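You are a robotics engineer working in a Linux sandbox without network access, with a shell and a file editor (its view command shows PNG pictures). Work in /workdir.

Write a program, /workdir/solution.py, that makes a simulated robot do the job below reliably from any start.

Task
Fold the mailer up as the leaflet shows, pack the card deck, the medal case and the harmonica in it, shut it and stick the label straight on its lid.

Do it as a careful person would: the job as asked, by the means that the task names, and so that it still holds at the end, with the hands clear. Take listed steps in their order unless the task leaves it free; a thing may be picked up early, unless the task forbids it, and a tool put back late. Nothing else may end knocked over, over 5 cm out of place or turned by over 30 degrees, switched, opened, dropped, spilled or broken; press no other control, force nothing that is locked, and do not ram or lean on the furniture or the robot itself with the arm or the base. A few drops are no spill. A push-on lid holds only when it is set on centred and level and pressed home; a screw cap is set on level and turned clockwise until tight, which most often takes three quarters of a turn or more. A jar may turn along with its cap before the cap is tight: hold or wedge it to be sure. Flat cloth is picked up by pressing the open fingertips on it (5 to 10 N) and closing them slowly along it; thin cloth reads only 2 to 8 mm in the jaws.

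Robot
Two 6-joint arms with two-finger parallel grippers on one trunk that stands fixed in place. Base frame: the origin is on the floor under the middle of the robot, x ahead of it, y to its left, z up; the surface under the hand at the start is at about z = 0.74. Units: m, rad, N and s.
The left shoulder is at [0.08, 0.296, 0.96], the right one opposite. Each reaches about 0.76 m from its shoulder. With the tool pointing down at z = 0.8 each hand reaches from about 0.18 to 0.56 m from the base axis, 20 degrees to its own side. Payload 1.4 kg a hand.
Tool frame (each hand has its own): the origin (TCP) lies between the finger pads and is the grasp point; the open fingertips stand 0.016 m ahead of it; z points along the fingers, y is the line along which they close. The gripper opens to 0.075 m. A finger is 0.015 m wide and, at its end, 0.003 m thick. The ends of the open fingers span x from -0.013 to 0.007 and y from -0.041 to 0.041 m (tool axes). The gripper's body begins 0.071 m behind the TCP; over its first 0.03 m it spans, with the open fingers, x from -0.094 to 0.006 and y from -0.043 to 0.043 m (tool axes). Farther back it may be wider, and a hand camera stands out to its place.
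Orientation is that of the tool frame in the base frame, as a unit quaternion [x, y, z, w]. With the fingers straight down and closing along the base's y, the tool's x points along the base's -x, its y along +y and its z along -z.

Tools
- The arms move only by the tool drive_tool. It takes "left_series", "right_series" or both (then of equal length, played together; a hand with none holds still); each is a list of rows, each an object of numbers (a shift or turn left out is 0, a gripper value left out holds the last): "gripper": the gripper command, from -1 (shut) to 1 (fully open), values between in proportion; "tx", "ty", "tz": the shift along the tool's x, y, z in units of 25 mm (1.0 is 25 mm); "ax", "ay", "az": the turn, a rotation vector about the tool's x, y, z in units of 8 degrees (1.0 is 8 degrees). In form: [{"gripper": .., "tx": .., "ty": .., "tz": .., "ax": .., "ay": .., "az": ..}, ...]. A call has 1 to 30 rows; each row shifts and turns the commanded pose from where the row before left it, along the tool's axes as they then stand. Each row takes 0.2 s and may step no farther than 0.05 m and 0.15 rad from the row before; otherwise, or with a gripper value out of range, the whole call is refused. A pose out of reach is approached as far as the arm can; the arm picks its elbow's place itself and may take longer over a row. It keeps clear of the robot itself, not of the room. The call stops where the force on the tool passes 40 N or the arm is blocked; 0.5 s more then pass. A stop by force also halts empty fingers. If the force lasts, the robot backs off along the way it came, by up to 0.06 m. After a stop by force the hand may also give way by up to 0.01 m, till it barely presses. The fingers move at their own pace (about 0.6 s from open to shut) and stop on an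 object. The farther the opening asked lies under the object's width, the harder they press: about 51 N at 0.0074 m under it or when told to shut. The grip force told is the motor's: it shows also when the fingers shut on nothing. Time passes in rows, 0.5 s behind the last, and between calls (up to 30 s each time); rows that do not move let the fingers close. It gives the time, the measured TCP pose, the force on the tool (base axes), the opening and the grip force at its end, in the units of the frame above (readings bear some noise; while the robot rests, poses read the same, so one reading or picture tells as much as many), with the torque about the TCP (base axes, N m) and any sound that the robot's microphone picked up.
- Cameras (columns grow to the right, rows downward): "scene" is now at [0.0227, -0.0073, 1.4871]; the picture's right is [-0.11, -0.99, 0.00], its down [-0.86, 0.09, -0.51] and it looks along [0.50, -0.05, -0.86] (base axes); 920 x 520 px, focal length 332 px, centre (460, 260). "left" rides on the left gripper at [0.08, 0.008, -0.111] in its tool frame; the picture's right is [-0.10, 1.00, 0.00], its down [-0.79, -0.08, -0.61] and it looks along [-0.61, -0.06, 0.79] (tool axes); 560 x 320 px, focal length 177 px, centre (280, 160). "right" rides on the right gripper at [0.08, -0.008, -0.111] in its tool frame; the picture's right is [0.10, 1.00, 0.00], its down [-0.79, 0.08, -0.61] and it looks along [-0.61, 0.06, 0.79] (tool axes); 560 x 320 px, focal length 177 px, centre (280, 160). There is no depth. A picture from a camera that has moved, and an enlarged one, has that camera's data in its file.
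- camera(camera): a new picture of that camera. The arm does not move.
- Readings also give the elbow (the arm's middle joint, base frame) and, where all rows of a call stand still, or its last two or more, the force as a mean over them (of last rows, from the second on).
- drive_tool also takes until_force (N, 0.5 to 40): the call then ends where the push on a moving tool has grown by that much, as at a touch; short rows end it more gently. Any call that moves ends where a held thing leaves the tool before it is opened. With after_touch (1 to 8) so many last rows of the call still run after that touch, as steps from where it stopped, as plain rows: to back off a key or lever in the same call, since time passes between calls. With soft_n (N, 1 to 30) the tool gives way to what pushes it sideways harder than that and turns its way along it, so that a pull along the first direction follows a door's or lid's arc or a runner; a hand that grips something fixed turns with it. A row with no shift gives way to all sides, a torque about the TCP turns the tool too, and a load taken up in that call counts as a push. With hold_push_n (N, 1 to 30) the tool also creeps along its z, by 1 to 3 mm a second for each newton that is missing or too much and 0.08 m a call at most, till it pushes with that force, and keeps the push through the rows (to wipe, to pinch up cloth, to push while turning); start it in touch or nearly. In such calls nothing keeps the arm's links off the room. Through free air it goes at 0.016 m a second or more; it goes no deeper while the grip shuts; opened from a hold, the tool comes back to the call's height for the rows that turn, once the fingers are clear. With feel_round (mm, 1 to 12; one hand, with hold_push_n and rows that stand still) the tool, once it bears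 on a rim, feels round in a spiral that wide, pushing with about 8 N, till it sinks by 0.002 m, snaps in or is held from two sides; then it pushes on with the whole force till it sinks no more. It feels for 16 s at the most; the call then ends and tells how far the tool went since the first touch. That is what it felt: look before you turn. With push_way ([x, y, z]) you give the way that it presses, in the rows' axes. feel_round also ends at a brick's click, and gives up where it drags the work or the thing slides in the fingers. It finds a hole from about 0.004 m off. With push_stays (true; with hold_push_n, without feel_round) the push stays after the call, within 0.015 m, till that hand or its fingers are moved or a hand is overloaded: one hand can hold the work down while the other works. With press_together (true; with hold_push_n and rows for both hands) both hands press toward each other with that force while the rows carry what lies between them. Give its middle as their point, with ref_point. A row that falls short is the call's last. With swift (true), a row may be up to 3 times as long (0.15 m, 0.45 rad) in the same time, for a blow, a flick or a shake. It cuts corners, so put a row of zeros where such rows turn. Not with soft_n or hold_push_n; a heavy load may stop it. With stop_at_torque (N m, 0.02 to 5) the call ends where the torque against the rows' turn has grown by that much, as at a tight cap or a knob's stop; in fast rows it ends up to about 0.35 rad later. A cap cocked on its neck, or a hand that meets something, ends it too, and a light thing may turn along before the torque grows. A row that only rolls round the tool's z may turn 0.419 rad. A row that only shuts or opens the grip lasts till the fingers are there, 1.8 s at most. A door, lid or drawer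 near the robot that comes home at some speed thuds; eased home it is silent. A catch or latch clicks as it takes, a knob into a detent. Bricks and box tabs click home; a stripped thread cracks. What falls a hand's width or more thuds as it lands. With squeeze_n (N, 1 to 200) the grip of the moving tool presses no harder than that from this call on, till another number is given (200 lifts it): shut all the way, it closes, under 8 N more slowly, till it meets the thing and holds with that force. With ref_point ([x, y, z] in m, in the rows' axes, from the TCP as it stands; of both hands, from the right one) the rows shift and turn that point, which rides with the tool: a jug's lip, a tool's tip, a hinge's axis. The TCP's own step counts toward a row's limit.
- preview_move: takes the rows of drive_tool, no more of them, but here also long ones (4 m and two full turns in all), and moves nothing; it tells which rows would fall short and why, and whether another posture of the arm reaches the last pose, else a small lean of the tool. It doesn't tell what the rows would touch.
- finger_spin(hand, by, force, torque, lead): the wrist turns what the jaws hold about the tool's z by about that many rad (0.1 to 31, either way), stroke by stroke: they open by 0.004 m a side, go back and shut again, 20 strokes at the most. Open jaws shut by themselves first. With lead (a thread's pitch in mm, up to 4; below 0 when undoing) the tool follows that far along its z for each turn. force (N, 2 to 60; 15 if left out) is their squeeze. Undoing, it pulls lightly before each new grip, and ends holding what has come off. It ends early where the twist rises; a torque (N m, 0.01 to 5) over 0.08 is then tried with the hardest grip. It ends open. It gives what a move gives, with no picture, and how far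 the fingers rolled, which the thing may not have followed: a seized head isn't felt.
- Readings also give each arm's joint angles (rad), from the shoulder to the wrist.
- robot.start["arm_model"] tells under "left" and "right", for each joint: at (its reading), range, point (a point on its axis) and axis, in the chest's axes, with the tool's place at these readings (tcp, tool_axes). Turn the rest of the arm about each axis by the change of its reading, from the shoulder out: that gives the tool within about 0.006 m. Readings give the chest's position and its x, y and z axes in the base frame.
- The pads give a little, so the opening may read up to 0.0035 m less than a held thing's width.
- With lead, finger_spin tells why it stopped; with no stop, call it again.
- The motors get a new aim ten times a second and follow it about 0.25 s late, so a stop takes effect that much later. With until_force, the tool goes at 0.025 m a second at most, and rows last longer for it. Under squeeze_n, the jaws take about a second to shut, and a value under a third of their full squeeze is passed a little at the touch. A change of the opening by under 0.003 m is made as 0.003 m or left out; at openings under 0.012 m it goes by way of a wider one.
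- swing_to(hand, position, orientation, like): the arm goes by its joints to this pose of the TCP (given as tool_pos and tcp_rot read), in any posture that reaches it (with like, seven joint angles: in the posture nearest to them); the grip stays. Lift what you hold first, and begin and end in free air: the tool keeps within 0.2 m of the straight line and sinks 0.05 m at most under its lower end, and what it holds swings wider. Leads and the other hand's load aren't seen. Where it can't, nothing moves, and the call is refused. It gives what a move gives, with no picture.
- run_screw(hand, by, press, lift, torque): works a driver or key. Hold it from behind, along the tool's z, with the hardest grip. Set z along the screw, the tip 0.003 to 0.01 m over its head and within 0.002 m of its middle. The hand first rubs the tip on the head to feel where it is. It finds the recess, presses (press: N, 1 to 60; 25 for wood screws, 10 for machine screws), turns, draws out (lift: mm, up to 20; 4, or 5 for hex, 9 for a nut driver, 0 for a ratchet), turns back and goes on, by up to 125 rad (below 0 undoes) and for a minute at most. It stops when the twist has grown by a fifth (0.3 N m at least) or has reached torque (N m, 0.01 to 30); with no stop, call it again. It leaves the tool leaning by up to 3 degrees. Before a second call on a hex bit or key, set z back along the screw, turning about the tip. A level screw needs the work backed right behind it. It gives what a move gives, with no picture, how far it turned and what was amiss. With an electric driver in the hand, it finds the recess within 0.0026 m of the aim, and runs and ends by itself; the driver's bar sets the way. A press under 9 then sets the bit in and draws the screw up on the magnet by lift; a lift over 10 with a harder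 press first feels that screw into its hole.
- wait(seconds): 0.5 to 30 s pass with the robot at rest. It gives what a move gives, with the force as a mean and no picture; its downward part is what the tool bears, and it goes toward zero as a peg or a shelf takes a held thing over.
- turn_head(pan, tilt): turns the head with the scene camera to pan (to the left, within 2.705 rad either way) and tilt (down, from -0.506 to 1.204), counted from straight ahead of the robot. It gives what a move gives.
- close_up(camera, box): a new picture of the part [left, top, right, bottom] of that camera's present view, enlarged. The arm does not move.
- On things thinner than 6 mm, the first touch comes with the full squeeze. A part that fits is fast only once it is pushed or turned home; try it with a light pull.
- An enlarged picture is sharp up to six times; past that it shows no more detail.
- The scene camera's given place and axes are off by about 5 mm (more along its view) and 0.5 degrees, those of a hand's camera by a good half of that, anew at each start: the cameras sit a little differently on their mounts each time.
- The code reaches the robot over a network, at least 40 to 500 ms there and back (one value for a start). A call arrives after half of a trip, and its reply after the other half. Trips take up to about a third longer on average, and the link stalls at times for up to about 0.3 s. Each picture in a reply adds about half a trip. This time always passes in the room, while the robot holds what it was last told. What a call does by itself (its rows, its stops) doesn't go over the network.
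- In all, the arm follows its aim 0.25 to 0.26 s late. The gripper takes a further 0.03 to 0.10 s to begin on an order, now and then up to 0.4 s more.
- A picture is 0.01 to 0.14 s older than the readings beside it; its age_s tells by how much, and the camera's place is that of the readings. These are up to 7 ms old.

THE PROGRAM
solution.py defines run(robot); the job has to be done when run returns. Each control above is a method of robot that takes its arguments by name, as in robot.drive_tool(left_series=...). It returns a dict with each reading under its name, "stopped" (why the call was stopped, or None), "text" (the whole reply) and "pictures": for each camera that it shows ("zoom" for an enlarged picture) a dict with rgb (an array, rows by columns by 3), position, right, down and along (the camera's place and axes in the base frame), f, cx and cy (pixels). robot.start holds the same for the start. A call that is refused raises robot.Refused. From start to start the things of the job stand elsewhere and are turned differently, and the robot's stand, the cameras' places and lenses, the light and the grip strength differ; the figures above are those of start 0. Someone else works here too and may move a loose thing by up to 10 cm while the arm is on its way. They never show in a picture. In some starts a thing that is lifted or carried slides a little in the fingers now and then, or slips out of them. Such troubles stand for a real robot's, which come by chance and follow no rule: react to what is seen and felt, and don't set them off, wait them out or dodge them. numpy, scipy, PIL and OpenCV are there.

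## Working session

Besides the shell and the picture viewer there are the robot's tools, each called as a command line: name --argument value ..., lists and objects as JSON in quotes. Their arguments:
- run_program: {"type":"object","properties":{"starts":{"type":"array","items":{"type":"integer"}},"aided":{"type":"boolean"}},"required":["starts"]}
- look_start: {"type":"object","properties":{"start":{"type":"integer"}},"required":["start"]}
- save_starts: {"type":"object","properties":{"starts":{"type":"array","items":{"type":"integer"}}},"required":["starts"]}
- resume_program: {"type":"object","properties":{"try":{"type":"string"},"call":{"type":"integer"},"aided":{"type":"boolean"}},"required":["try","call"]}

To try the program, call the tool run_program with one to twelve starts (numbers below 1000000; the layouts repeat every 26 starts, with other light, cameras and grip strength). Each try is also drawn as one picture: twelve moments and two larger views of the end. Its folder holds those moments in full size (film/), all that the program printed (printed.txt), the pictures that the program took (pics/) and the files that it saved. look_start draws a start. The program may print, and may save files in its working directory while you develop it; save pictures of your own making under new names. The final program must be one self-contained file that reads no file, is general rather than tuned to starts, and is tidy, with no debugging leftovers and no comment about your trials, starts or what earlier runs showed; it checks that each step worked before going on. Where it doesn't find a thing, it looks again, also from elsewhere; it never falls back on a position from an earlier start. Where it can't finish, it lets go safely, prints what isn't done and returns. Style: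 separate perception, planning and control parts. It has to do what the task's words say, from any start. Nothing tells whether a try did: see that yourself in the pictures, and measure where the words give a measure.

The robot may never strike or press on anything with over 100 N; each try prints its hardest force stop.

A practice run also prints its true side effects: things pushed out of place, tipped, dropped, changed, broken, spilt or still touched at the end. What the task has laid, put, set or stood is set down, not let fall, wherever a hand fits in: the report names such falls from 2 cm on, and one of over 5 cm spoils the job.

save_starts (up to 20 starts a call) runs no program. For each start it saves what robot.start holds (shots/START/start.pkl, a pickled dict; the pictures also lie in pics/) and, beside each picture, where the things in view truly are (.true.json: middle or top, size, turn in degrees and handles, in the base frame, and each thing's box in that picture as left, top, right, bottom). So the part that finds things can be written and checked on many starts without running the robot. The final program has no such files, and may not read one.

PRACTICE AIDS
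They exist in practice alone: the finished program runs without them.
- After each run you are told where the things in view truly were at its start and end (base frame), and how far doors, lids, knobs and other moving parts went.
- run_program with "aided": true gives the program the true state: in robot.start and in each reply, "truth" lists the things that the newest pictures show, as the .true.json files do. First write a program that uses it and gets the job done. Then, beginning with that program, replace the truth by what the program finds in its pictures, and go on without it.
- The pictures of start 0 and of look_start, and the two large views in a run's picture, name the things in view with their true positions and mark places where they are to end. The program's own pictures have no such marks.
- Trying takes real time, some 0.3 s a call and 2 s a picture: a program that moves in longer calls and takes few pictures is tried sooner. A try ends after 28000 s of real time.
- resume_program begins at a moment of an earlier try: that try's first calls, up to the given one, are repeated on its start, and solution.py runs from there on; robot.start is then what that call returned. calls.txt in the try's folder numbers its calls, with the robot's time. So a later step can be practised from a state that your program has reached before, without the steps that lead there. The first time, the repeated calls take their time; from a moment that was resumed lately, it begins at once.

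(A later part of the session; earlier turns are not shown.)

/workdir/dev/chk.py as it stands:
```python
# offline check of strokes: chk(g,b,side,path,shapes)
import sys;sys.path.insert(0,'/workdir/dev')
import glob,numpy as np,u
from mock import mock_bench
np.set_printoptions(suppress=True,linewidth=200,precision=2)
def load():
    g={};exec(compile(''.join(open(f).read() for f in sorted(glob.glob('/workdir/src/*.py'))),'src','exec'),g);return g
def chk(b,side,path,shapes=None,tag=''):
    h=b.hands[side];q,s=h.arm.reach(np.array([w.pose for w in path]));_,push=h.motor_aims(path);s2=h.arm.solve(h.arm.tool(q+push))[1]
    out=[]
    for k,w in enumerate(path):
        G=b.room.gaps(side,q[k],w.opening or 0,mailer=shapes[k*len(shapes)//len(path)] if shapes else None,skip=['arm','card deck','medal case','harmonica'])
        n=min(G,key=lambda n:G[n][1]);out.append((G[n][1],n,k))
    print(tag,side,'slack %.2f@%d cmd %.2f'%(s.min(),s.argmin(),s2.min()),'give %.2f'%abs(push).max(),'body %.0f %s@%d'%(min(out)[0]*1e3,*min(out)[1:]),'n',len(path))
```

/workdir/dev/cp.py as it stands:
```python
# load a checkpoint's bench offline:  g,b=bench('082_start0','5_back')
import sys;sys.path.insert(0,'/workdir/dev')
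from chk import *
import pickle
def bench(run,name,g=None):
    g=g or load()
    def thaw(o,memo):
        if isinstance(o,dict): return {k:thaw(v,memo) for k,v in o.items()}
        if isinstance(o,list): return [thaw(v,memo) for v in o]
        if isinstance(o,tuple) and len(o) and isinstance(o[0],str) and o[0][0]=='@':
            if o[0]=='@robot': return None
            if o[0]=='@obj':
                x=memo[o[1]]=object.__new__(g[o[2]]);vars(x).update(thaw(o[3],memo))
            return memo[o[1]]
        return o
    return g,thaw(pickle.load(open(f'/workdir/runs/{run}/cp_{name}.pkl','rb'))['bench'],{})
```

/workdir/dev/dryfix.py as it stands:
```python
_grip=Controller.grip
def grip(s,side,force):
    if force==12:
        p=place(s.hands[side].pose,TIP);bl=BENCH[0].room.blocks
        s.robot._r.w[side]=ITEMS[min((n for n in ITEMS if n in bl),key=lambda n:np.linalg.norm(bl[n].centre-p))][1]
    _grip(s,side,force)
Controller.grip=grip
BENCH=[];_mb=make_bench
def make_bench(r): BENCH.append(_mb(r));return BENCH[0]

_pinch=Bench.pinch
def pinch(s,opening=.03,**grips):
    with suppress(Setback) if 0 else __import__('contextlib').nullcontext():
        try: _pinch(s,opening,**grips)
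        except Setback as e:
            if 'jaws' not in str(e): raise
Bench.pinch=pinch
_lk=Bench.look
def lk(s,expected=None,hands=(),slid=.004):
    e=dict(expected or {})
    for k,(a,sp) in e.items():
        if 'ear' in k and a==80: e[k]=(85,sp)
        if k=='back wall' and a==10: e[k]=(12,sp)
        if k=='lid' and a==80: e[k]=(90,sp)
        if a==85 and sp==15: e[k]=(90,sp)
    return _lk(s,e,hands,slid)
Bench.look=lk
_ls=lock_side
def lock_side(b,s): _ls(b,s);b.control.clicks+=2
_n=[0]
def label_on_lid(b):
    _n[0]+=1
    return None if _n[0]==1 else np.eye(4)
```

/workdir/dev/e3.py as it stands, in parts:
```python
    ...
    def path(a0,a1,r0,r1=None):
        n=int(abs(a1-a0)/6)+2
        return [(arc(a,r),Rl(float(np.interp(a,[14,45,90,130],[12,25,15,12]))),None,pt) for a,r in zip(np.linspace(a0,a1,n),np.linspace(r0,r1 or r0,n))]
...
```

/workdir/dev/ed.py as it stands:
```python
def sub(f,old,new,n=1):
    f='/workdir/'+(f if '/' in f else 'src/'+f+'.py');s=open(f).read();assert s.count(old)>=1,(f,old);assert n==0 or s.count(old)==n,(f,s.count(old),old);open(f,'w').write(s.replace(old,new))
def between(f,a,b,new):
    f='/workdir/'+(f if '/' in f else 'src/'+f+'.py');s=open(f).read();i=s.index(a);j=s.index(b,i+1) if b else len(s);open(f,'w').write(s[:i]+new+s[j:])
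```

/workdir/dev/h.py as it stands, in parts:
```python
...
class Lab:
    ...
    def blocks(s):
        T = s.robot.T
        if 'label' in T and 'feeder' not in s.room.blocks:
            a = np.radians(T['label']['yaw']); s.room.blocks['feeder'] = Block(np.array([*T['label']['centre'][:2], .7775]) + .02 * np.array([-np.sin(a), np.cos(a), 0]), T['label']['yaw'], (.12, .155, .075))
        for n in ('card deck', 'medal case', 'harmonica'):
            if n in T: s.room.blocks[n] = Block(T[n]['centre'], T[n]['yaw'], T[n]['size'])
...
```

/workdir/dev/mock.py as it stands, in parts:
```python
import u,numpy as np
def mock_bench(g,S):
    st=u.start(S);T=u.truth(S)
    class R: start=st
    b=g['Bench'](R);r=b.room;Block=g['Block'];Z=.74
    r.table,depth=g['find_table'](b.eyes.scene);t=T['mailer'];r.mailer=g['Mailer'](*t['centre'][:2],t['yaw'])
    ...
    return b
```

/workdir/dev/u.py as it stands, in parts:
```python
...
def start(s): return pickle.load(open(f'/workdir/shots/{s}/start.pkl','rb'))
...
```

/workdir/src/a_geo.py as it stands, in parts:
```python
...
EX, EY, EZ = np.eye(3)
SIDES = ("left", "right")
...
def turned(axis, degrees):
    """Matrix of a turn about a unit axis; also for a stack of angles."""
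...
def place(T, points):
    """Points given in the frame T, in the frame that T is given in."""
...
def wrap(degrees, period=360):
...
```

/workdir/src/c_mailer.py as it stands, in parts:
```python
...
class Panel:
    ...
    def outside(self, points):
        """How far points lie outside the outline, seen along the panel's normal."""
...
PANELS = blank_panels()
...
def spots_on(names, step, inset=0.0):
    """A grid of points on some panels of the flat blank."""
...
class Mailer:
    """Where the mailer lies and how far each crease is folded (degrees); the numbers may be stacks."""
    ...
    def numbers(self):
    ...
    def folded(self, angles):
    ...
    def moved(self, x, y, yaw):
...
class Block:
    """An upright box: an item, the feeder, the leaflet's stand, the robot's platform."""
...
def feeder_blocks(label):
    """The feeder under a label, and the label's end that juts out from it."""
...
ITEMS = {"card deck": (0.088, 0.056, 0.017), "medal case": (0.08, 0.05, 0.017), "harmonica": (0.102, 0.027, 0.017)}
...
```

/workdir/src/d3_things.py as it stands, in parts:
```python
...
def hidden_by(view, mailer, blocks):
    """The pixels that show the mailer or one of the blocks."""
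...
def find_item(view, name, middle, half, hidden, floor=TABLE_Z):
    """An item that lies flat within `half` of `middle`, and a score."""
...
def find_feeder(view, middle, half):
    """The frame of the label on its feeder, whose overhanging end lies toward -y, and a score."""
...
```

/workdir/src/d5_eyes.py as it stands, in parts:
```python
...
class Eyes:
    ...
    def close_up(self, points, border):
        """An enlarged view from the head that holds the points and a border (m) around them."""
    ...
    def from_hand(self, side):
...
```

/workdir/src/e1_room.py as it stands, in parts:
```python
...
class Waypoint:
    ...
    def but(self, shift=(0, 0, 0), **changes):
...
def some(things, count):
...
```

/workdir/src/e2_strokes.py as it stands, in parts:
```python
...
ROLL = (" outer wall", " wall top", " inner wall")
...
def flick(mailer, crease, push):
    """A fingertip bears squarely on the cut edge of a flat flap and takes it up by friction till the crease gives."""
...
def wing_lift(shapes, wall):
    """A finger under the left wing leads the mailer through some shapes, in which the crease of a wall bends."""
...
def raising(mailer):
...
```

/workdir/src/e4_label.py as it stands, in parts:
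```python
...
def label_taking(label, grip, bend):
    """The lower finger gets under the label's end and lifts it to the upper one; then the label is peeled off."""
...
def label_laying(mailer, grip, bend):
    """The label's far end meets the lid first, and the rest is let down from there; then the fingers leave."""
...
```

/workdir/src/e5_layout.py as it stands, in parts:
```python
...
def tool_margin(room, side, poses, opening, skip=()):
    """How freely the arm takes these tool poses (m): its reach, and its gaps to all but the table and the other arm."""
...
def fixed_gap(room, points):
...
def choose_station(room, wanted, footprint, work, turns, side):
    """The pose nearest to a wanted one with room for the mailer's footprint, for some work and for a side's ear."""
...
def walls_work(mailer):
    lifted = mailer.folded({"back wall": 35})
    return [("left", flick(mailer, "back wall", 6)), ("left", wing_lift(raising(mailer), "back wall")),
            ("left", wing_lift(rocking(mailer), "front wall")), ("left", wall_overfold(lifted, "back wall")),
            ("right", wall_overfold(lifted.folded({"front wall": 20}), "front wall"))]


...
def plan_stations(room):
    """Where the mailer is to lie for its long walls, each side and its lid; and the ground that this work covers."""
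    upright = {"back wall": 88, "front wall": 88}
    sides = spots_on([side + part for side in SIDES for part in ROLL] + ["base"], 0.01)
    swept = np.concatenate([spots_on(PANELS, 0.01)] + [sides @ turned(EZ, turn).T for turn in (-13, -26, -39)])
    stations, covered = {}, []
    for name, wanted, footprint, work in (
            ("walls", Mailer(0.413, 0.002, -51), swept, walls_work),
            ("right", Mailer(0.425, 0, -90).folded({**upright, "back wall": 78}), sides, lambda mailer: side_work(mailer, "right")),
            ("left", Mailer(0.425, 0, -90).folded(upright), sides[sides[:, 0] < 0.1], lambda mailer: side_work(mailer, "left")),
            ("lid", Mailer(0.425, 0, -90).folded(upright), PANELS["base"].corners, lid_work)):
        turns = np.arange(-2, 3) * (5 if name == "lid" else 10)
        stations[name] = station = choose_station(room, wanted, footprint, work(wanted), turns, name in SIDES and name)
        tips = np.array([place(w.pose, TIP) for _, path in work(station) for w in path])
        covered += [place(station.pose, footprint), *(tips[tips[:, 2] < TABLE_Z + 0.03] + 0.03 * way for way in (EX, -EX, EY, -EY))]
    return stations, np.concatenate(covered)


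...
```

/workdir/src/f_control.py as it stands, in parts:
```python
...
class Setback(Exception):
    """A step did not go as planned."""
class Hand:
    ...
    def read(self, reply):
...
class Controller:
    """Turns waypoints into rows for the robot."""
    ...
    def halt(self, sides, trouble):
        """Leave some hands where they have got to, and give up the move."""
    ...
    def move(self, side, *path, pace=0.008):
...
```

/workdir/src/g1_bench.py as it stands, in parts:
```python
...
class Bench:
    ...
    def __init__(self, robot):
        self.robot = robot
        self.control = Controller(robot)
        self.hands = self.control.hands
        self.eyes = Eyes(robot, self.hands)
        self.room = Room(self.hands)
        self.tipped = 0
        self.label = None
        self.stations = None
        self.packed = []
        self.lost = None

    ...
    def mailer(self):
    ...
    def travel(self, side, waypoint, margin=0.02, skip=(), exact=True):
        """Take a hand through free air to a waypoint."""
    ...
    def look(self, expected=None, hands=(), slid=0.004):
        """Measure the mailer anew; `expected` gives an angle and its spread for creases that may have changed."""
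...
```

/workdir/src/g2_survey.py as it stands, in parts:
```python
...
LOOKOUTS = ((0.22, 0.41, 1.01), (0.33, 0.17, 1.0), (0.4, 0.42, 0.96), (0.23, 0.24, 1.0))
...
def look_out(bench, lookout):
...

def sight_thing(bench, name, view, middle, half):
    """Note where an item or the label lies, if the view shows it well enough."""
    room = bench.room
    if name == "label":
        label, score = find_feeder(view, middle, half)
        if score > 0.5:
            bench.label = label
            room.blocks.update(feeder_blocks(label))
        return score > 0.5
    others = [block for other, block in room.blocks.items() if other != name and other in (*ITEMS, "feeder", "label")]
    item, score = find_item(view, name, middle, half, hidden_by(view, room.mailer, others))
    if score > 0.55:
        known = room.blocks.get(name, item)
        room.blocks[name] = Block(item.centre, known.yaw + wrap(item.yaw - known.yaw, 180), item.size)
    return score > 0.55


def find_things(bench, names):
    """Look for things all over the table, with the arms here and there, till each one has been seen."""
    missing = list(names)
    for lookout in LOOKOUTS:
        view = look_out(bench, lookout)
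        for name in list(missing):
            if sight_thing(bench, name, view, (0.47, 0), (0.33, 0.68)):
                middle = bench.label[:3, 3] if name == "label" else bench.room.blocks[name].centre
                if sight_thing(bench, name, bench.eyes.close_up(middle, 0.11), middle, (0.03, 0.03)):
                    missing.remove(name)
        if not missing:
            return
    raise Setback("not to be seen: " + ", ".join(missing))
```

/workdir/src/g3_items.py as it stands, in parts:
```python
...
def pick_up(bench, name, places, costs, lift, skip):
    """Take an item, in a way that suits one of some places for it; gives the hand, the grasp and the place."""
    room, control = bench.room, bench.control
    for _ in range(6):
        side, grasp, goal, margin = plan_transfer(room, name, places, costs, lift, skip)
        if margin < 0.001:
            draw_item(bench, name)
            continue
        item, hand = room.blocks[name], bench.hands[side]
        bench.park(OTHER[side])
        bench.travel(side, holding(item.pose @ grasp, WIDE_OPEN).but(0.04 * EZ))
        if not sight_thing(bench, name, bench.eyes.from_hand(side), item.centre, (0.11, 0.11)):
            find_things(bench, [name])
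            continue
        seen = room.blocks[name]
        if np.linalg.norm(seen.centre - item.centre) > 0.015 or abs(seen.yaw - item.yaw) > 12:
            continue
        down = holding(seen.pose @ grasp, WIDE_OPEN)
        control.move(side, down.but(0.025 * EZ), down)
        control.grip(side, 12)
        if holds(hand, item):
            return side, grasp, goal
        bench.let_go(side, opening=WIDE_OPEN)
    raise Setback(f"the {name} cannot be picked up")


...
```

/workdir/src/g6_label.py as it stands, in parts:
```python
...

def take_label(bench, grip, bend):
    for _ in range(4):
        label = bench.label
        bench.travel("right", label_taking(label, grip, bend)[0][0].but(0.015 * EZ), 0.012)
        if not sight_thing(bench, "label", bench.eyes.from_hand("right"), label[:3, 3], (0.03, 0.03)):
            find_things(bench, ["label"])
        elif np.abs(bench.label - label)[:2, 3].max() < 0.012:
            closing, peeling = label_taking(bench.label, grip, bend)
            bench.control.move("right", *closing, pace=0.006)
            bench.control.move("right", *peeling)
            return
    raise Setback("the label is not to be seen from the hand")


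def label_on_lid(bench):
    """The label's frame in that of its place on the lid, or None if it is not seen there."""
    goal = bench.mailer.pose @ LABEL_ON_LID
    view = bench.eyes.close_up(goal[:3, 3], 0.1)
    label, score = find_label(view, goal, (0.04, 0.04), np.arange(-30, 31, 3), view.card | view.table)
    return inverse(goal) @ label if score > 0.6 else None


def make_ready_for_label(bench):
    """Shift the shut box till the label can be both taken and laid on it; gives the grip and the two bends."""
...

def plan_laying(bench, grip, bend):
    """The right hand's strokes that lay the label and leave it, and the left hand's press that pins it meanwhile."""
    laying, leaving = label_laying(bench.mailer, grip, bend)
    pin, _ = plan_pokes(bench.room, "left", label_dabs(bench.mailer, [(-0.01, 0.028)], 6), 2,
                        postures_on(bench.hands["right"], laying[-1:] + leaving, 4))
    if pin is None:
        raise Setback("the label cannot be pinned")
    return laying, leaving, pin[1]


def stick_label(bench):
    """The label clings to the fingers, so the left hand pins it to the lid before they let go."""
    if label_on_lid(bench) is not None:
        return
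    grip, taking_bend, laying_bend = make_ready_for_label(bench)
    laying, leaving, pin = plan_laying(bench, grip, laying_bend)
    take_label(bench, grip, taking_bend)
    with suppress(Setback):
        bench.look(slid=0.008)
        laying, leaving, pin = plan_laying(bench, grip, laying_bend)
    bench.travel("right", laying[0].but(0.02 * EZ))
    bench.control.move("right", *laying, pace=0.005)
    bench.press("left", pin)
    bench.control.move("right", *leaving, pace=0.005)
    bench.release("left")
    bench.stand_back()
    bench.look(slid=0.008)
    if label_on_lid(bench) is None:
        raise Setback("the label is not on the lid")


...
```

```bash
cd /workdir && python3 - <<'EOF'
import sys; sys.path.insert(0,'dev')
from ed import *
sub('e5_layout','''    lifted = mailer.folded({"back wall": 35})
    return [("left", flick(mailer, "back wall", 6)), ("left", wing_lift(raising(mailer), "back wall")),''','''    """The strokes for the long walls; the flick is the first to get out of reach when the blank is dragged amiss."""
    lifted, amiss = mailer.folded({"back wall": 35}), mailer.moved(mailer.x + 0.01, mailer.y, mailer.yaw - 5)
    return [("left", flick(amiss, "back wall", 6)), ("left", wing_lift(raising(mailer), "back wall")),''')
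EOF
cd dev; cat > t.py <<'EOF'
from chk import *
g=load(); globals().update({k:v for k,v in g.items() if not k.startswith('__')})
new=g['walls_work']
def old(m): return [("left", flick(m, "back wall", 6))]+new(m)[1:]
sides = spots_on([side + part for side in SIDES for part in ROLL] + ["base"], 0.01)
swept = np.concatenate([spots_on(PANELS, 0.01)] + [sides @ turned(EZ, turn).T for turn in (-13, -26, -39)])
for S in range(26):
    b=mock_bench(g,S); room=b.room; s='%2d'%S; W=Mailer(0.413, 0.002, -51)
    for f in (old,new):
        m=choose_station(room,W,swept,f(W),np.arange(-2,3)*10,False)
        M=[1e3*tool_margin(room,hand,np.array([w.pose for w in some(path,5)]),path[0].opening,['mailer',*ITEMS]).min() for hand,path in new(m)]
        tips=np.array([w.target for _,p in old(m) for w in p]); sup=np.r_[tips[tips[:,2]<.746],place(m.pose,PANELS['base'].corners)]
        s+=' | %.3f %.3f %.0f'%tuple(m.numbers()[:3])+' gap %.0f sup %.0f '%(1e3*fixed_gap(room,place(m.pose,swept)).min(),1e3*room.table.outside(sup).max())+' '.join('%.0f'%x for x in M)
    print(s)
EOF
python3 t.py
```

```text
 0 | 0.428 0.077 -41 gap 20 sup -15 19 20 20 20 20 | 0.428 0.077 -41 gap 20 sup -15 19 20 20 20 20
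 1 | 0.413 0.002 -41 gap 59 sup -50 20 20 20 20 18 | 0.413 0.002 -41 gap 59 sup -50 20 20 20 20 18
 2 | 0.413 0.002 -41 gap 71 sup -35 20 20 20 20 18 | 0.413 0.002 -41 gap 71 sup -35 20 20 20 20 18
 3 | 0.413 0.002 -41 gap 71 sup -105 20 20 20 20 18 | 0.413 0.002 -41 gap 71 sup -105 20 20 20 20 18
 4 | 0.413 0.002 -41 gap 71 sup -115 20 20 20 20 18 | 0.413 0.002 -41 gap 71 sup -115 20 20 20 20 18
 5 | 0.413 0.002 -41 gap 71 sup -85 20 20 20 20 18 | 0.413 0.002 -41 gap 71 sup -85 20 20 20 20 18
 6 | 0.413 0.002 -41 gap 26 sup -90 20 20 20 20 18 | 0.413 0.002 -41 gap 26 sup -90 20 20 20 20 18
 7 | 0.413 0.002 -41 gap 71 sup -95 20 20 20 20 18 | 0.413 0.002 -41 gap 71 sup -95 20 20 20 20 18
 8 | 0.413 0.047 -41 gap 29 sup -55 20 20 20 20 19 | 0.413 0.047 -41 gap 29 sup -55 20 20 20 20 19
 9 | 0.413 0.002 -41 gap 40 sup -40 20 20 20 20 18 | 0.413 0.002 -41 gap 40 sup -40 20 20 20 20 18
10 | 0.413 0.137 -41 gap 33 sup -100 20 20 20 20 20 | 0.413 0.137 -41 gap 33 sup -100 20 20 20 20 20
11 | 0.413 0.002 -41 gap 71 sup -45 20 20 20 20 18 | 0.413 0.002 -41 gap 71 sup -45 20 20 20 20 18
12 | 0.413 0.002 -41 gap 33 sup -85 20 20 20 20 18 | 0.413 0.002 -41 gap 33 sup -85 20 20 20 20 18
13 | 0.413 0.017 -41 gap 24 sup -100 20 20 20 20 18 | 0.413 0.017 -41 gap 24 sup -100 20 20 20 20 18
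14 | 0.413 0.002 -41 gap 75 sup -40 20 20 20 20 18 | 0.413 0.002 -41 gap 75 sup -40 20 20 20 20 18
15 | 0.413 0.002 -41 gap 62 sup -115 20 20 20 20 18 | 0.413 0.002 -41 gap 62 sup -115 20 20 20 20 18
16 | 0.413 0.002 -41 gap 66 sup -90 20 20 20 20 18 | 0.413 0.002 -41 gap 66 sup -90 20 20 20 20 18
17 | 0.413 0.002 -41 gap 43 sup -45 20 20 20 20 18 | 0.413 0.002 -41 gap 43 sup -45 20 20 20 20 18
18 | 0.413 0.002 -41 gap 71 sup -90 20 20 20 20 18 | 0.413 0.002 -41 gap 71 sup -90 20 20 20 20 18
19 | 0.413 0.002 -41 gap 61 sup -110 20 20 20 20 18 | 0.413 0.002 -41 gap 61 sup -110 20 20 20 20 18
20 | 0.413 0.002 -41 gap 71 sup -110 20 20 20 20 18 | 0.413 0.002 -41 gap 71 sup -110 20 20 20 20 18
21 | 0.413 0.062 -41 gap 21 sup -40 20 20 20 20 19 | 0.413 0.062 -41 gap 21 sup -40 20 20 20 20 19
22 | 0.413 0.002 -41 gap 71 sup -85 20 20 20 20 18 | 0.413 0.002 -41 gap 71 sup -85 20 20 20 20 18
23 | 0.413 0.002 -41 gap 71 sup -90 20 20 20 20 18 | 0.413 0.002 -41 gap 71 sup -90 20 20 20 20 18
24 | 0.413 0.002 -41 gap 71 sup -35 20 20 20 20 18 | 0.413 0.002 -41 gap 71 sup -35 20 20 20 20 18
25 | 0.413 0.062 -41 gap 32 sup -95 20 20 20 20 19 | 0.413 0.062 -41 gap 32 sup -95 20 20 20 20 19
```

```bash
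cd /workdir && python3 - <<'EOF'
import sys; sys.path.insert(0,'dev')
from ed import *
sub('e5_layout','("walls", Mailer(0.413, 0.002, -51), swept, walls_work)','("walls", Mailer(0.413, 0.002, -41), swept, walls_work)')
between('g2_survey','def sight_thing(bench',None,'''def sight_thing(bench, name, view, middle, half):
    """Note where an item or the label lies, if the view shows it well enough."""
    room = bench.room
    if name == "label":
        label, score = find_feeder(view, middle, half)
        if score > 0.5:
            bench.label = label
            room.blocks.update(feeder_blocks(label))
    else:
        others = [block for other, block in room.blocks.items() if other != name and other in (*ITEMS, "feeder", "label")]
        item, score = find_item(view, name, middle, half, hidden_by(view, room.mailer, others))
        if score > 0.5:
            known = room.blocks.get(name, item)
            room.blocks[name] = Block(item.centre, known.yaw + wrap(item.yaw - known.yaw, 180), item.size)
    return score > 0.5


def find_things(bench, names):
    """Look for things all over the table, from the head and then from the hands, with the arms here and there."""
    def found(name, view, closer):
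        if not sight_thing(bench, name, view, (0.47, 0), (0.33, 0.68)):
            return False
        middle = bench.label[:3, 3] if name == "label" else bench.room.blocks[name].centre
        return sight_thing(bench, name, bench.eyes.close_up(middle, 0.11) if closer else view, middle, (0.03, 0.03))

    for from_head in (True, False):
        for lookout in LOOKOUTS:
            overview = look_out(bench, lookout)
            for view in [overview] if from_head else map(bench.eyes.from_hand, SIDES):
                names = [name for name in names if not found(name, view, from_head)]
                if not names:
                    return
    raise Setback("not to be seen: " + ", ".join(names))
''')
sub('g3_items','''    room, control = bench.room, bench.control
    for _ in range(6):
        side, grasp, goal, margin = plan_transfer''','''    room, control, sought = bench.room, bench.control, False
    for _ in range(6):
        side, grasp, goal, margin = plan_transfer''')
sub('g3_items','''item.centre, (0.11, 0.11)):
            find_things(bench, [name])
            continue
        seen = room.blocks[name]''','''item.centre, (0.11, 0.11)) and not sought:
            find_things(bench, [name])
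            sought = True
            continue
        seen, sought = room.blocks[name], False''')
sub('g1_bench','''        self.label = None
''','''        self.label = None
        self.label_way = None
''')
between('g6_label','def take_label(bench','def label_on_lid','''def take_label(bench):
    grip, bend, _ = way = make_ready_for_label(bench)
    plan_laying(bench, way)
    for attempt in range(4):
        label = bench.label
        bench.travel("right", label_taking(label, grip, bend)[0][0].but(0.015 * EZ), 0.012)
        if not sight_thing(bench, "label", bench.eyes.from_hand("right"), label[:3, 3], (0.03, 0.03)) and attempt < 2:
            find_things(bench, ["label"])
        elif np.abs(bench.label - label)[:2, 3].max() < 0.012:
            bench.label_way, (closing, peeling) = way, label_taking(bench.label, grip, bend)
            bench.control.move("right", *closing, pace=0.006)
            bench.control.move("right", *peeling)
            return
    raise Setback("the label cannot be taken")


def label_in_hand(bench):
    """Whether the label, once the fingers have gone for it, has left its feeder."""
    middle = bench.label[:3, 3]
    return bench.label_way and not sight_thing(bench, "label", bench.eyes.close_up(middle, 0.2), middle, (0.11, 0.11))


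''')
sub('g6_label','''def plan_laying(bench, grip, bend):
    """The right hand's strokes that lay the label and leave it, and the left hand's press that pins it meanwhile."""
    laying, leaving = label_laying(bench.mailer, grip, bend)''','''def plan_laying(bench, way):
    """The right hand's strokes that lay the label and leave it, and the left hand's press that pins it meanwhile."""
    grip, _, bend = way
    laying, leaving = label_laying(bench.mailer, grip, bend)''')
sub('g6_label','''    grip, taking_bend, laying_bend = make_ready_for_label(bench)
    laying, leaving, pin = plan_laying(bench, grip, laying_bend)
    take_label(bench, grip, taking_bend)
    with suppress(Setback):
        bench.look(slid=0.008)
        laying, leaving, pin = plan_laying(bench, grip, laying_bend)
''','''    if label_in_hand(bench):
        bench.control.grip("right", 200)
    else:
        take_label(bench)
    with suppress(Setback):
        bench.look(slid=0.008)
    laying, leaving, pin = plan_laying(bench, bench.label_way)
''')
s=open('src/g6_label.py').read()
def cut(a,b):
    global s
    i=s.index(a);j=s.index(b,i+1);t=s[i:j];s=s[:i]+s[j:];return t
t=cut('def take_label','def label_on_lid')
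s=s.replace('def stick_label',t+'def stick_label'); open('src/g6_label.py','w').write(s)
EOF
cat src/g6_label.py | sed -n 24,100p; cat src/g5_lid.py; grep -h label_on_lid runs/08[56]*/log.txt | grep -v False | awk '{print $3,$4,$5,$6}' | tr '\n' ' '
```

```text
def label_on_lid(bench):
    """The label's frame in that of its place on the lid, or None if it is not seen there."""
    goal = bench.mailer.pose @ LABEL_ON_LID
    view = bench.eyes.close_up(goal[:3, 3], 0.1)
    label, score = find_label(view, goal, (0.04, 0.04), np.arange(-30, 31, 3), view.card | view.table)
    return inverse(goal) @ label if score > 0.6 else None


def make_ready_for_label(bench):
    """Shift the shut box till the label can be both taken and laid on it; gives the grip and the two bends."""
    for stations in (LABEL_STATIONS, LABEL_STATIONS, ()):
        *way, box = plan_label(bench.room, bench.label, [bench.mailer] + [bench.mailer.moved(*pose) for pose in stations])
        if box is bench.mailer:
            return way
        shift_shut_box(bench, box)


def plan_laying(bench, way):
    """The right hand's strokes that lay the label and leave it, and the left hand's press that pins it meanwhile."""
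    grip, _, bend = way
    laying, leaving = label_laying(bench.mailer, grip, bend)
    pin, _ = plan_pokes(bench.room, "left", label_dabs(bench.mailer, [(-0.01, 0.028)], 6), 2,
                        postures_on(bench.hands["right"], laying[-1:] + leaving, 4))
    if pin is None:
        raise Setback("the label cannot be pinned")
    return laying, leaving, pin[1]


def take_label(bench):
    grip, bend, _ = way = make_ready_for_label(bench)
    plan_laying(bench, way)
    for attempt in range(4):
        label = bench.label
        bench.travel("right", label_taking(label, grip, bend)[0][0].but(0.015 * EZ), 0.012)
        if not sight_thing(bench, "label", bench.eyes.from_hand("right"), label[:3, 3], (0.03, 0.03)) and attempt < 2:
            find_things(bench, ["label"])
        elif np.abs(bench.label - label)[:2, 3].max() < 0.012:
            bench.label_way, (closing, peeling) = way, label_taking(bench.label, grip, bend)
            bench.control.move("right", *closing, pace=0.006)
            bench.control.move("right", *peeling)
            return
    raise Setback("the label cannot be taken")


def label_in_hand(bench):
    """Whether the label, once the fingers have gone for it, has left its feeder."""
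    middle = bench.label[:3, 3]
    return bench.label_way and not sight_thing(bench, "label", bench.eyes.close_up(middle, 0.2), middle, (0.11, 0.11))


def stick_label(bench):
    """The label clings to the fingers, so the left hand pins it to the lid before they let go."""
    if label_on_lid(bench) is not None:
        return
    if label_in_hand(bench):
        bench.control.grip("right", 200)
    else:
        take_label(bench)
    with suppress(Setback):
        bench.look(slid=0.008)
    laying, leaving, pin = plan_laying(bench, bench.label_way)
    bench.travel("right", laying[0].but(0.02 * EZ))
    bench.control.move("right", *laying, pace=0.005)
    bench.press("left", pin)
    bench.control.move("right", *leaving, pace=0.005)
    bench.release("left")
    bench.stand_back()
    bench.look(slid=0.008)
    if label_on_lid(bench) is None:
        raise Setback("the label is not on the lid")


def press_label(bench):
    """Press the whole label down, from its far end to its near one."""
    label = label_on_lid(bench)
    if label is None:
        raise Setback("the label is not on the lid")


# ======================================================================
# The job: packing and shutting the box
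# ======================================================================

def place_box(bench):
    """Bring the open box to where it is packed and shut."""
    for _ in range(3):
        if is_near(bench.mailer, bench.stations["lid"], 0.012, 3):
            return
        bench.let_go(slide_box(bench, box_grips(SIDES), bench.stations["lid"])[0])
        bench.look(slid=0.008)
    raise Setback("the box cannot be moved into place")


def pack(bench):
    place_box(bench)
    room = bench.room
    for name in [name for name in ITEMS if name not in bench.packed]:
        if not lies_in(bench.mailer, room.blocks[name]):
            below = sum(ITEMS[other][2] for other in bench.packed)
            way = (*packing_places(bench.mailer, room.blocks[name], below), 0.1 - below, ["base"])
            if plan_transfer(room, name, *way)[3] < 0.002:
                move_item(bench, name, *parking_places(room, name, ground_under(bench.mailer)))
            move_item(bench, name, *way)
        bench.packed.append(name)
        del room.blocks[name]
        bench.stand_back()
        bench.look({"lid": (bench.mailer.angles["lid"], 6)}, slid=0.008)


def bend_wings(bench):
    """Each hand holds a wing, and they bend them in by turns."""
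    paths = {side: wing_crank(bench.mailer, side) for side in SIDES}
    bench.pinch(0.024, **{side: path[0] for side, path in paths.items()})
    bench.control.follow(0.012, **{side: path[:1] for side, path in paths.items()})
    for side, path in paths.items():
        bench.control.move(side, *path, *path[-1:4:-1], pace=0.012)
    bench.room.mailer = bench.mailer.folded(dict.fromkeys(WINGS, 52))
    bench.let_go(*SIDES, opening=0.024)
    bench.look({**dict.fromkeys(WINGS, (52, 12)), "lid": (bench.mailer.angles["lid"], 6)}, SIDES)


def bend_tuck(bench):
    mailer, path = bench.mailer, tuck_crank(bench.mailer)
    bench.pinch(left=wall_pinch(mailer, "left"))
    bench.control.move("left", wall_pinch(mailer, "left", 10))
    bench.pinch(0.024, right=path[0])
    bench.control.move("right", *path, pace=0.012)
    bench.control.wait(10)
    bench.room.mailer = mailer.folded({"tuck flap": 62, "lid": -5})
    bench.control.move("right", tuck_crank(bench.mailer)[0], pace=0.012)
    bench.let_go("right", opening=0.024)
    bench.let_go("left")
    bench.look({"tuck flap": (65, 12), "lid": (-8, 8)}, ["right"])


def lower_lid(bench):
    """Take the lid down till its wings are caught between the side walls."""
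    control, paths = bench.control, {side: lid_carry(bench.mailer, side) for side in SIDES}
    for side, path in paths.items():
        bench.travel(side, path[0].drawn_back(0.035))
    control.follow(**{side: path[:9] for side, path in paths.items()})
    if max(np.linalg.norm(hand.miss()) for hand in bench.hands.values()) > 0.013:
        control.follow(**{side: [path[5].slack(), path[0], path[0].drawn_back(0.035)] for side, path in paths.items()})
        raise Setback("the lid does not come down")
    control.follow(**{side: path[9:] for side, path in paths.items()})
    control.wait(12)
    control.follow(**{side: [path[-2].slack(), *(path[-4].slack(out * bench.mailer.way(SIGN[side], 0, 0.5)) for out in (0, 0.012, 0.05))]
                      for side, path in paths.items()})
    bench.look({**dict.fromkeys(WINGS, (85, 14)), "tuck flap": (66, 8), "lid": (35, 12)}, SIDES, 0.006)


def hold_corner(bench):
    """Press the box down by a corner; gives the way by which the hand is to leave."""
    hold = corner_hold(bench.mailer)
    away = hold.slack(0.02 * EZ - 0.04 * bench.mailer.way(1, 0, 0))
    bench.travel("left", away)
    bench.control.move("left", hold.slack(0.008 * EZ), hold.slack(), hold)
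    return hold.slack(), away


def press_lid(bench, pressing):
    """Press the lid down; tells whether it both feels and looks shut."""
    bench.control.move("right", *pressing, pace=0.006)
    bench.control.wait(3)
    down = bench.hands["right"].miss()[2] > -0.002
    bench.release("right")
    bench.stand_back()
    bench.look({"lid": (80, 15), "tuck flap": (80, 20)}, slid=0.008)
    return down and bench.mailer.angles["lid"] > 85 and bench.mailer.angles["tuck flap"] > 78


def tuck_in(bench):
    leading, pressing = tucking(bench.mailer)
    leaving = hold_corner(bench)
    bench.travel("right", leading[0].but(0.015 * EZ))
    bench.control.move("right", *leading, *pressing[:2], pace=0.006)
    bench.control.move("left", *leaving)
    return press_lid(bench, pressing[2:])


def press_lid_again(bench):
    pressing = tucking(bench.mailer)[1]
    bench.travel("right", pressing[0].slack(0.015 * EZ))
    return press_lid(bench, pressing)


def raise_lid(bench):
    path, front = lid_raising(bench.mailer), bench.mailer.way(0, -1, 0)
    leaving = hold_corner(bench)
    go_under(bench, "right", path, front)
    back_off(bench, "right", path, front, 0.5)
    bench.control.move("left", *leaving)
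    bench.stand_back()
    bench.look({"lid": (38, 12), "tuck flap": (58, 12), **dict.fromkeys(WINGS, (85, 10))}, slid=0.008)


def shut_lid(bench):
    """Do whatever the lid, its wings and its tuck need next, till the lid is home."""
    presses = 0
    for _ in range(12):
        lid, tuck = bench.mailer.angles["lid"], bench.mailer.angles["tuck flap"]
        wings = min(bench.mailer.angles[wing] for wing in WINGS)
        if lid < 20 and not is_near(bench.mailer, bench.stations["lid"], 0.025, 7):
            place_box(bench)
        elif lid > 55 and lid + tuck > 155 and presses < 2:
            presses += 1
            if press_lid_again(bench):
                return
        elif lid > 50:
            presses = 0
            raise_lid(bench)
        elif wings < 35:
            bend_wings(bench)
        elif tuck < 40:
            bend_tuck(bench)
        elif wings < 75 or lid < 20:
            lower_lid(bench)
        elif tuck_in(bench):
            return
    raise Setback("the lid does not shut")
('[ 1. -6.5] 0.0', ('[ 1. -6.5] 0.0', ('[ 1.5 -5. ] ('[ 1.5 -5. ] ('[ 3. -5.] -0.0', ('[ 3. -5.] -0.0', ('[ 2. -6.] -0.0', ('[ 2. -6.] -0.0', ('[-1.5 -8. ] -0.5', ('[-1. -8.] -0.5', {'centre': ('[3.5 2. ] 0.5', ('[3.5 2. ] 0.5', ('[-0. -2.] 0.5', {'centre': ('[-0. -2.] 0.5', {'centre': ('[ 2.5 -6. ] ('[ 2.5 -6. ] ('[ 0.5 -3. ] ('[ 0.5 -3. ] ('[ 6. -4.5] 0.5', ('[ 6. -4.5] 0.5', ('[1.9 1.4] 1.5', {'centre': ('[1.9 1.4] 1.5', {'centre': ('[1.9 0.9] 1.5', {'centre': ('[ 1.5 -4. ] ('[ 1.5 -4. ] ('[ 1.5 -4. ] ('[ 2.5 -0. ] ('[ 2.5 -0. ] ('[3.5 0. ] -0.0', ('[-1. -7.] -0.0', {'centre': ('[-1. -7.] -0.0', {'centre': ('[-0.7 -6.3] -0.5', {'centre': ('[ 4.5 -4. ] ('[ 4.5 -4. ] ('[ 2.5 -4. ] ('[ 1.5 -4. ] ('[ 1.5 -4. ] ('[ 1.5 -4. ] ('[ 3. -8.] -0.5', ('[ 3. -8.] -0.5', ('[ 3.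 -8.] -0.5', 
```

```bash
cd /workdir && python3 - <<'EOF'
import sys; sys.path.insert(0,'dev')
from ed import *
between('g6_label','def label_in_hand(bench','def stick_label','''def label_in_hand(bench):
    """Whether the fingers have gone for the label before, and it is no longer on its feeder."""
    if bench.label_way:
        bench.control.grip("right", 200)
        try:
            find_things(bench, ["label"])
        except Setback:
            return True
    return False


''')
sub('g6_label','''    if label_in_hand(bench):
        bench.control.grip("right", 200)
    else:
        take_label(bench)''','''    if not label_in_hand(bench):
        take_label(bench)''')
EOF
cat > exp/inj.py <<'EOF'
_move=Controller.move; INJ=[1]
def move(s, side, *path, pace=.008):
    name=traceback.extract_stack()[-2].name; k=int(abs(s.robot.start['left_tool_pos'][0])*1e4)%4
    if INJ and k==0 and name=='take_label' and pace==.006:
        INJ.pop(); _move(s, side, *path[:4], pace=pace); s.halt(SIDES,'INJECTED take')
    if INJ and k==1 and name=='stick_label' and pace==.005:
        INJ.pop(); _move(s, side, *path[:3], pace=pace); s.halt(SIDES,'INJECTED lay')
    _move(s, side, *path, pace=pace)
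Controller.move=move
EOF
dev/mk dbg+all; python3 dev/dry.py "[0,10]" "GAVE|FAILED|File|Error|DONE"; cd dev; cat > t.py <<'EOF'
from cp import *
g,b=bench('086_start52','5'); print([m.numbers()[:3] for m in g['plan_stations'](b.room)[0].values()])
EOF
python3 t.py; cd ..; dev/mk dbg+t2+inj
```

```text
DONE 12
0 rows 3726 t37 
DONE 12
10 rows 3867 t41 
[array([  0.44,   0.09, -31.  ]), array([   0.41,    0.11, -100.  ]), array([  0.42,   0.  , -90.  ]), array([  0.42,   0.  , -95.  ])]
```

```bash
cd /workdir; ls; wc -l src/*.py; cat exp/inj.py; cat dev/mk
```

```text
dev
exp
old
pics
runs
shots
solution.py
src
start0
    84 src/a_geo.py
   161 src/b_arm.py
   181 src/c_mailer.py
    93 src/d1_view.py
   147 src/d2_track.py
   145 src/d3_things.py
    78 src/d4_calib.py
    36 src/d5_eyes.py
   274 src/e1_room.py
   203 src/e2_strokes.py
   101 src/e3_lid.py
    44 src/e4_label.py
   333 src/e5_layout.py
   193 src/f_control.py
   100 src/g1_bench.py
   115 src/g2_survey.py
   131 src/g3_items.py
   255 src/g4_walls.py
   143 src/g5_lid.py
   118 src/g6_label.py
    61 src/h_run.py
  2996 total
_move=Controller.move; INJ=[1]
def move(s, side, *path, pace=.008):
    name=traceback.extract_stack()[-2].name; k=int(abs(s.robot.start['left_tool_pos'][0])*1e4)%4
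    if INJ and k==0 and name=='take_label' and pace==.006:
        INJ.pop(); _move(s, side, *path[:4], pace=pace); s.halt(SIDES,'INJECTED take')
    if INJ and k==1 and name=='stick_label' and pace==.005:
        INJ.pop(); _move(s, side, *path[:3], pace=pace); s.halt(SIDES,'INJECTED lay')
    _move(s, side, *path, pace=pace)
Controller.move=move
#!/usr/bin/env python3
# usage: dev/mk exp [run:checkpoint[:start]] -> solution.py
import sys,glob,base64,os,pickle
os.chdir('/workdir');a=sys.argv[1:]
src=''.join(open(f).read() for f in sorted(glob.glob('src/*.py'))+['dev/h2.py'])
S=[]
for x in a[1:]:
    r,c=x.split(':');f=glob.glob('runs/%03d_start%s/cp_%s.pkl'%(int(r.split('_')[0]),(r+'_*').split('_')[1],c))[0];b=open(f,'rb').read()
    S.append(base64.b64encode(b).decode());print('resume',os.path.dirname(f),'call',pickle.loads(b)['n'])
src+='\nSTATES=%r\n'%S
for e in a[0].split('+'): src+='\n'+open(f'exp/{e}.py').read()
open('solution.py','w').write(src);compile(src,'solution.py','exec')
```

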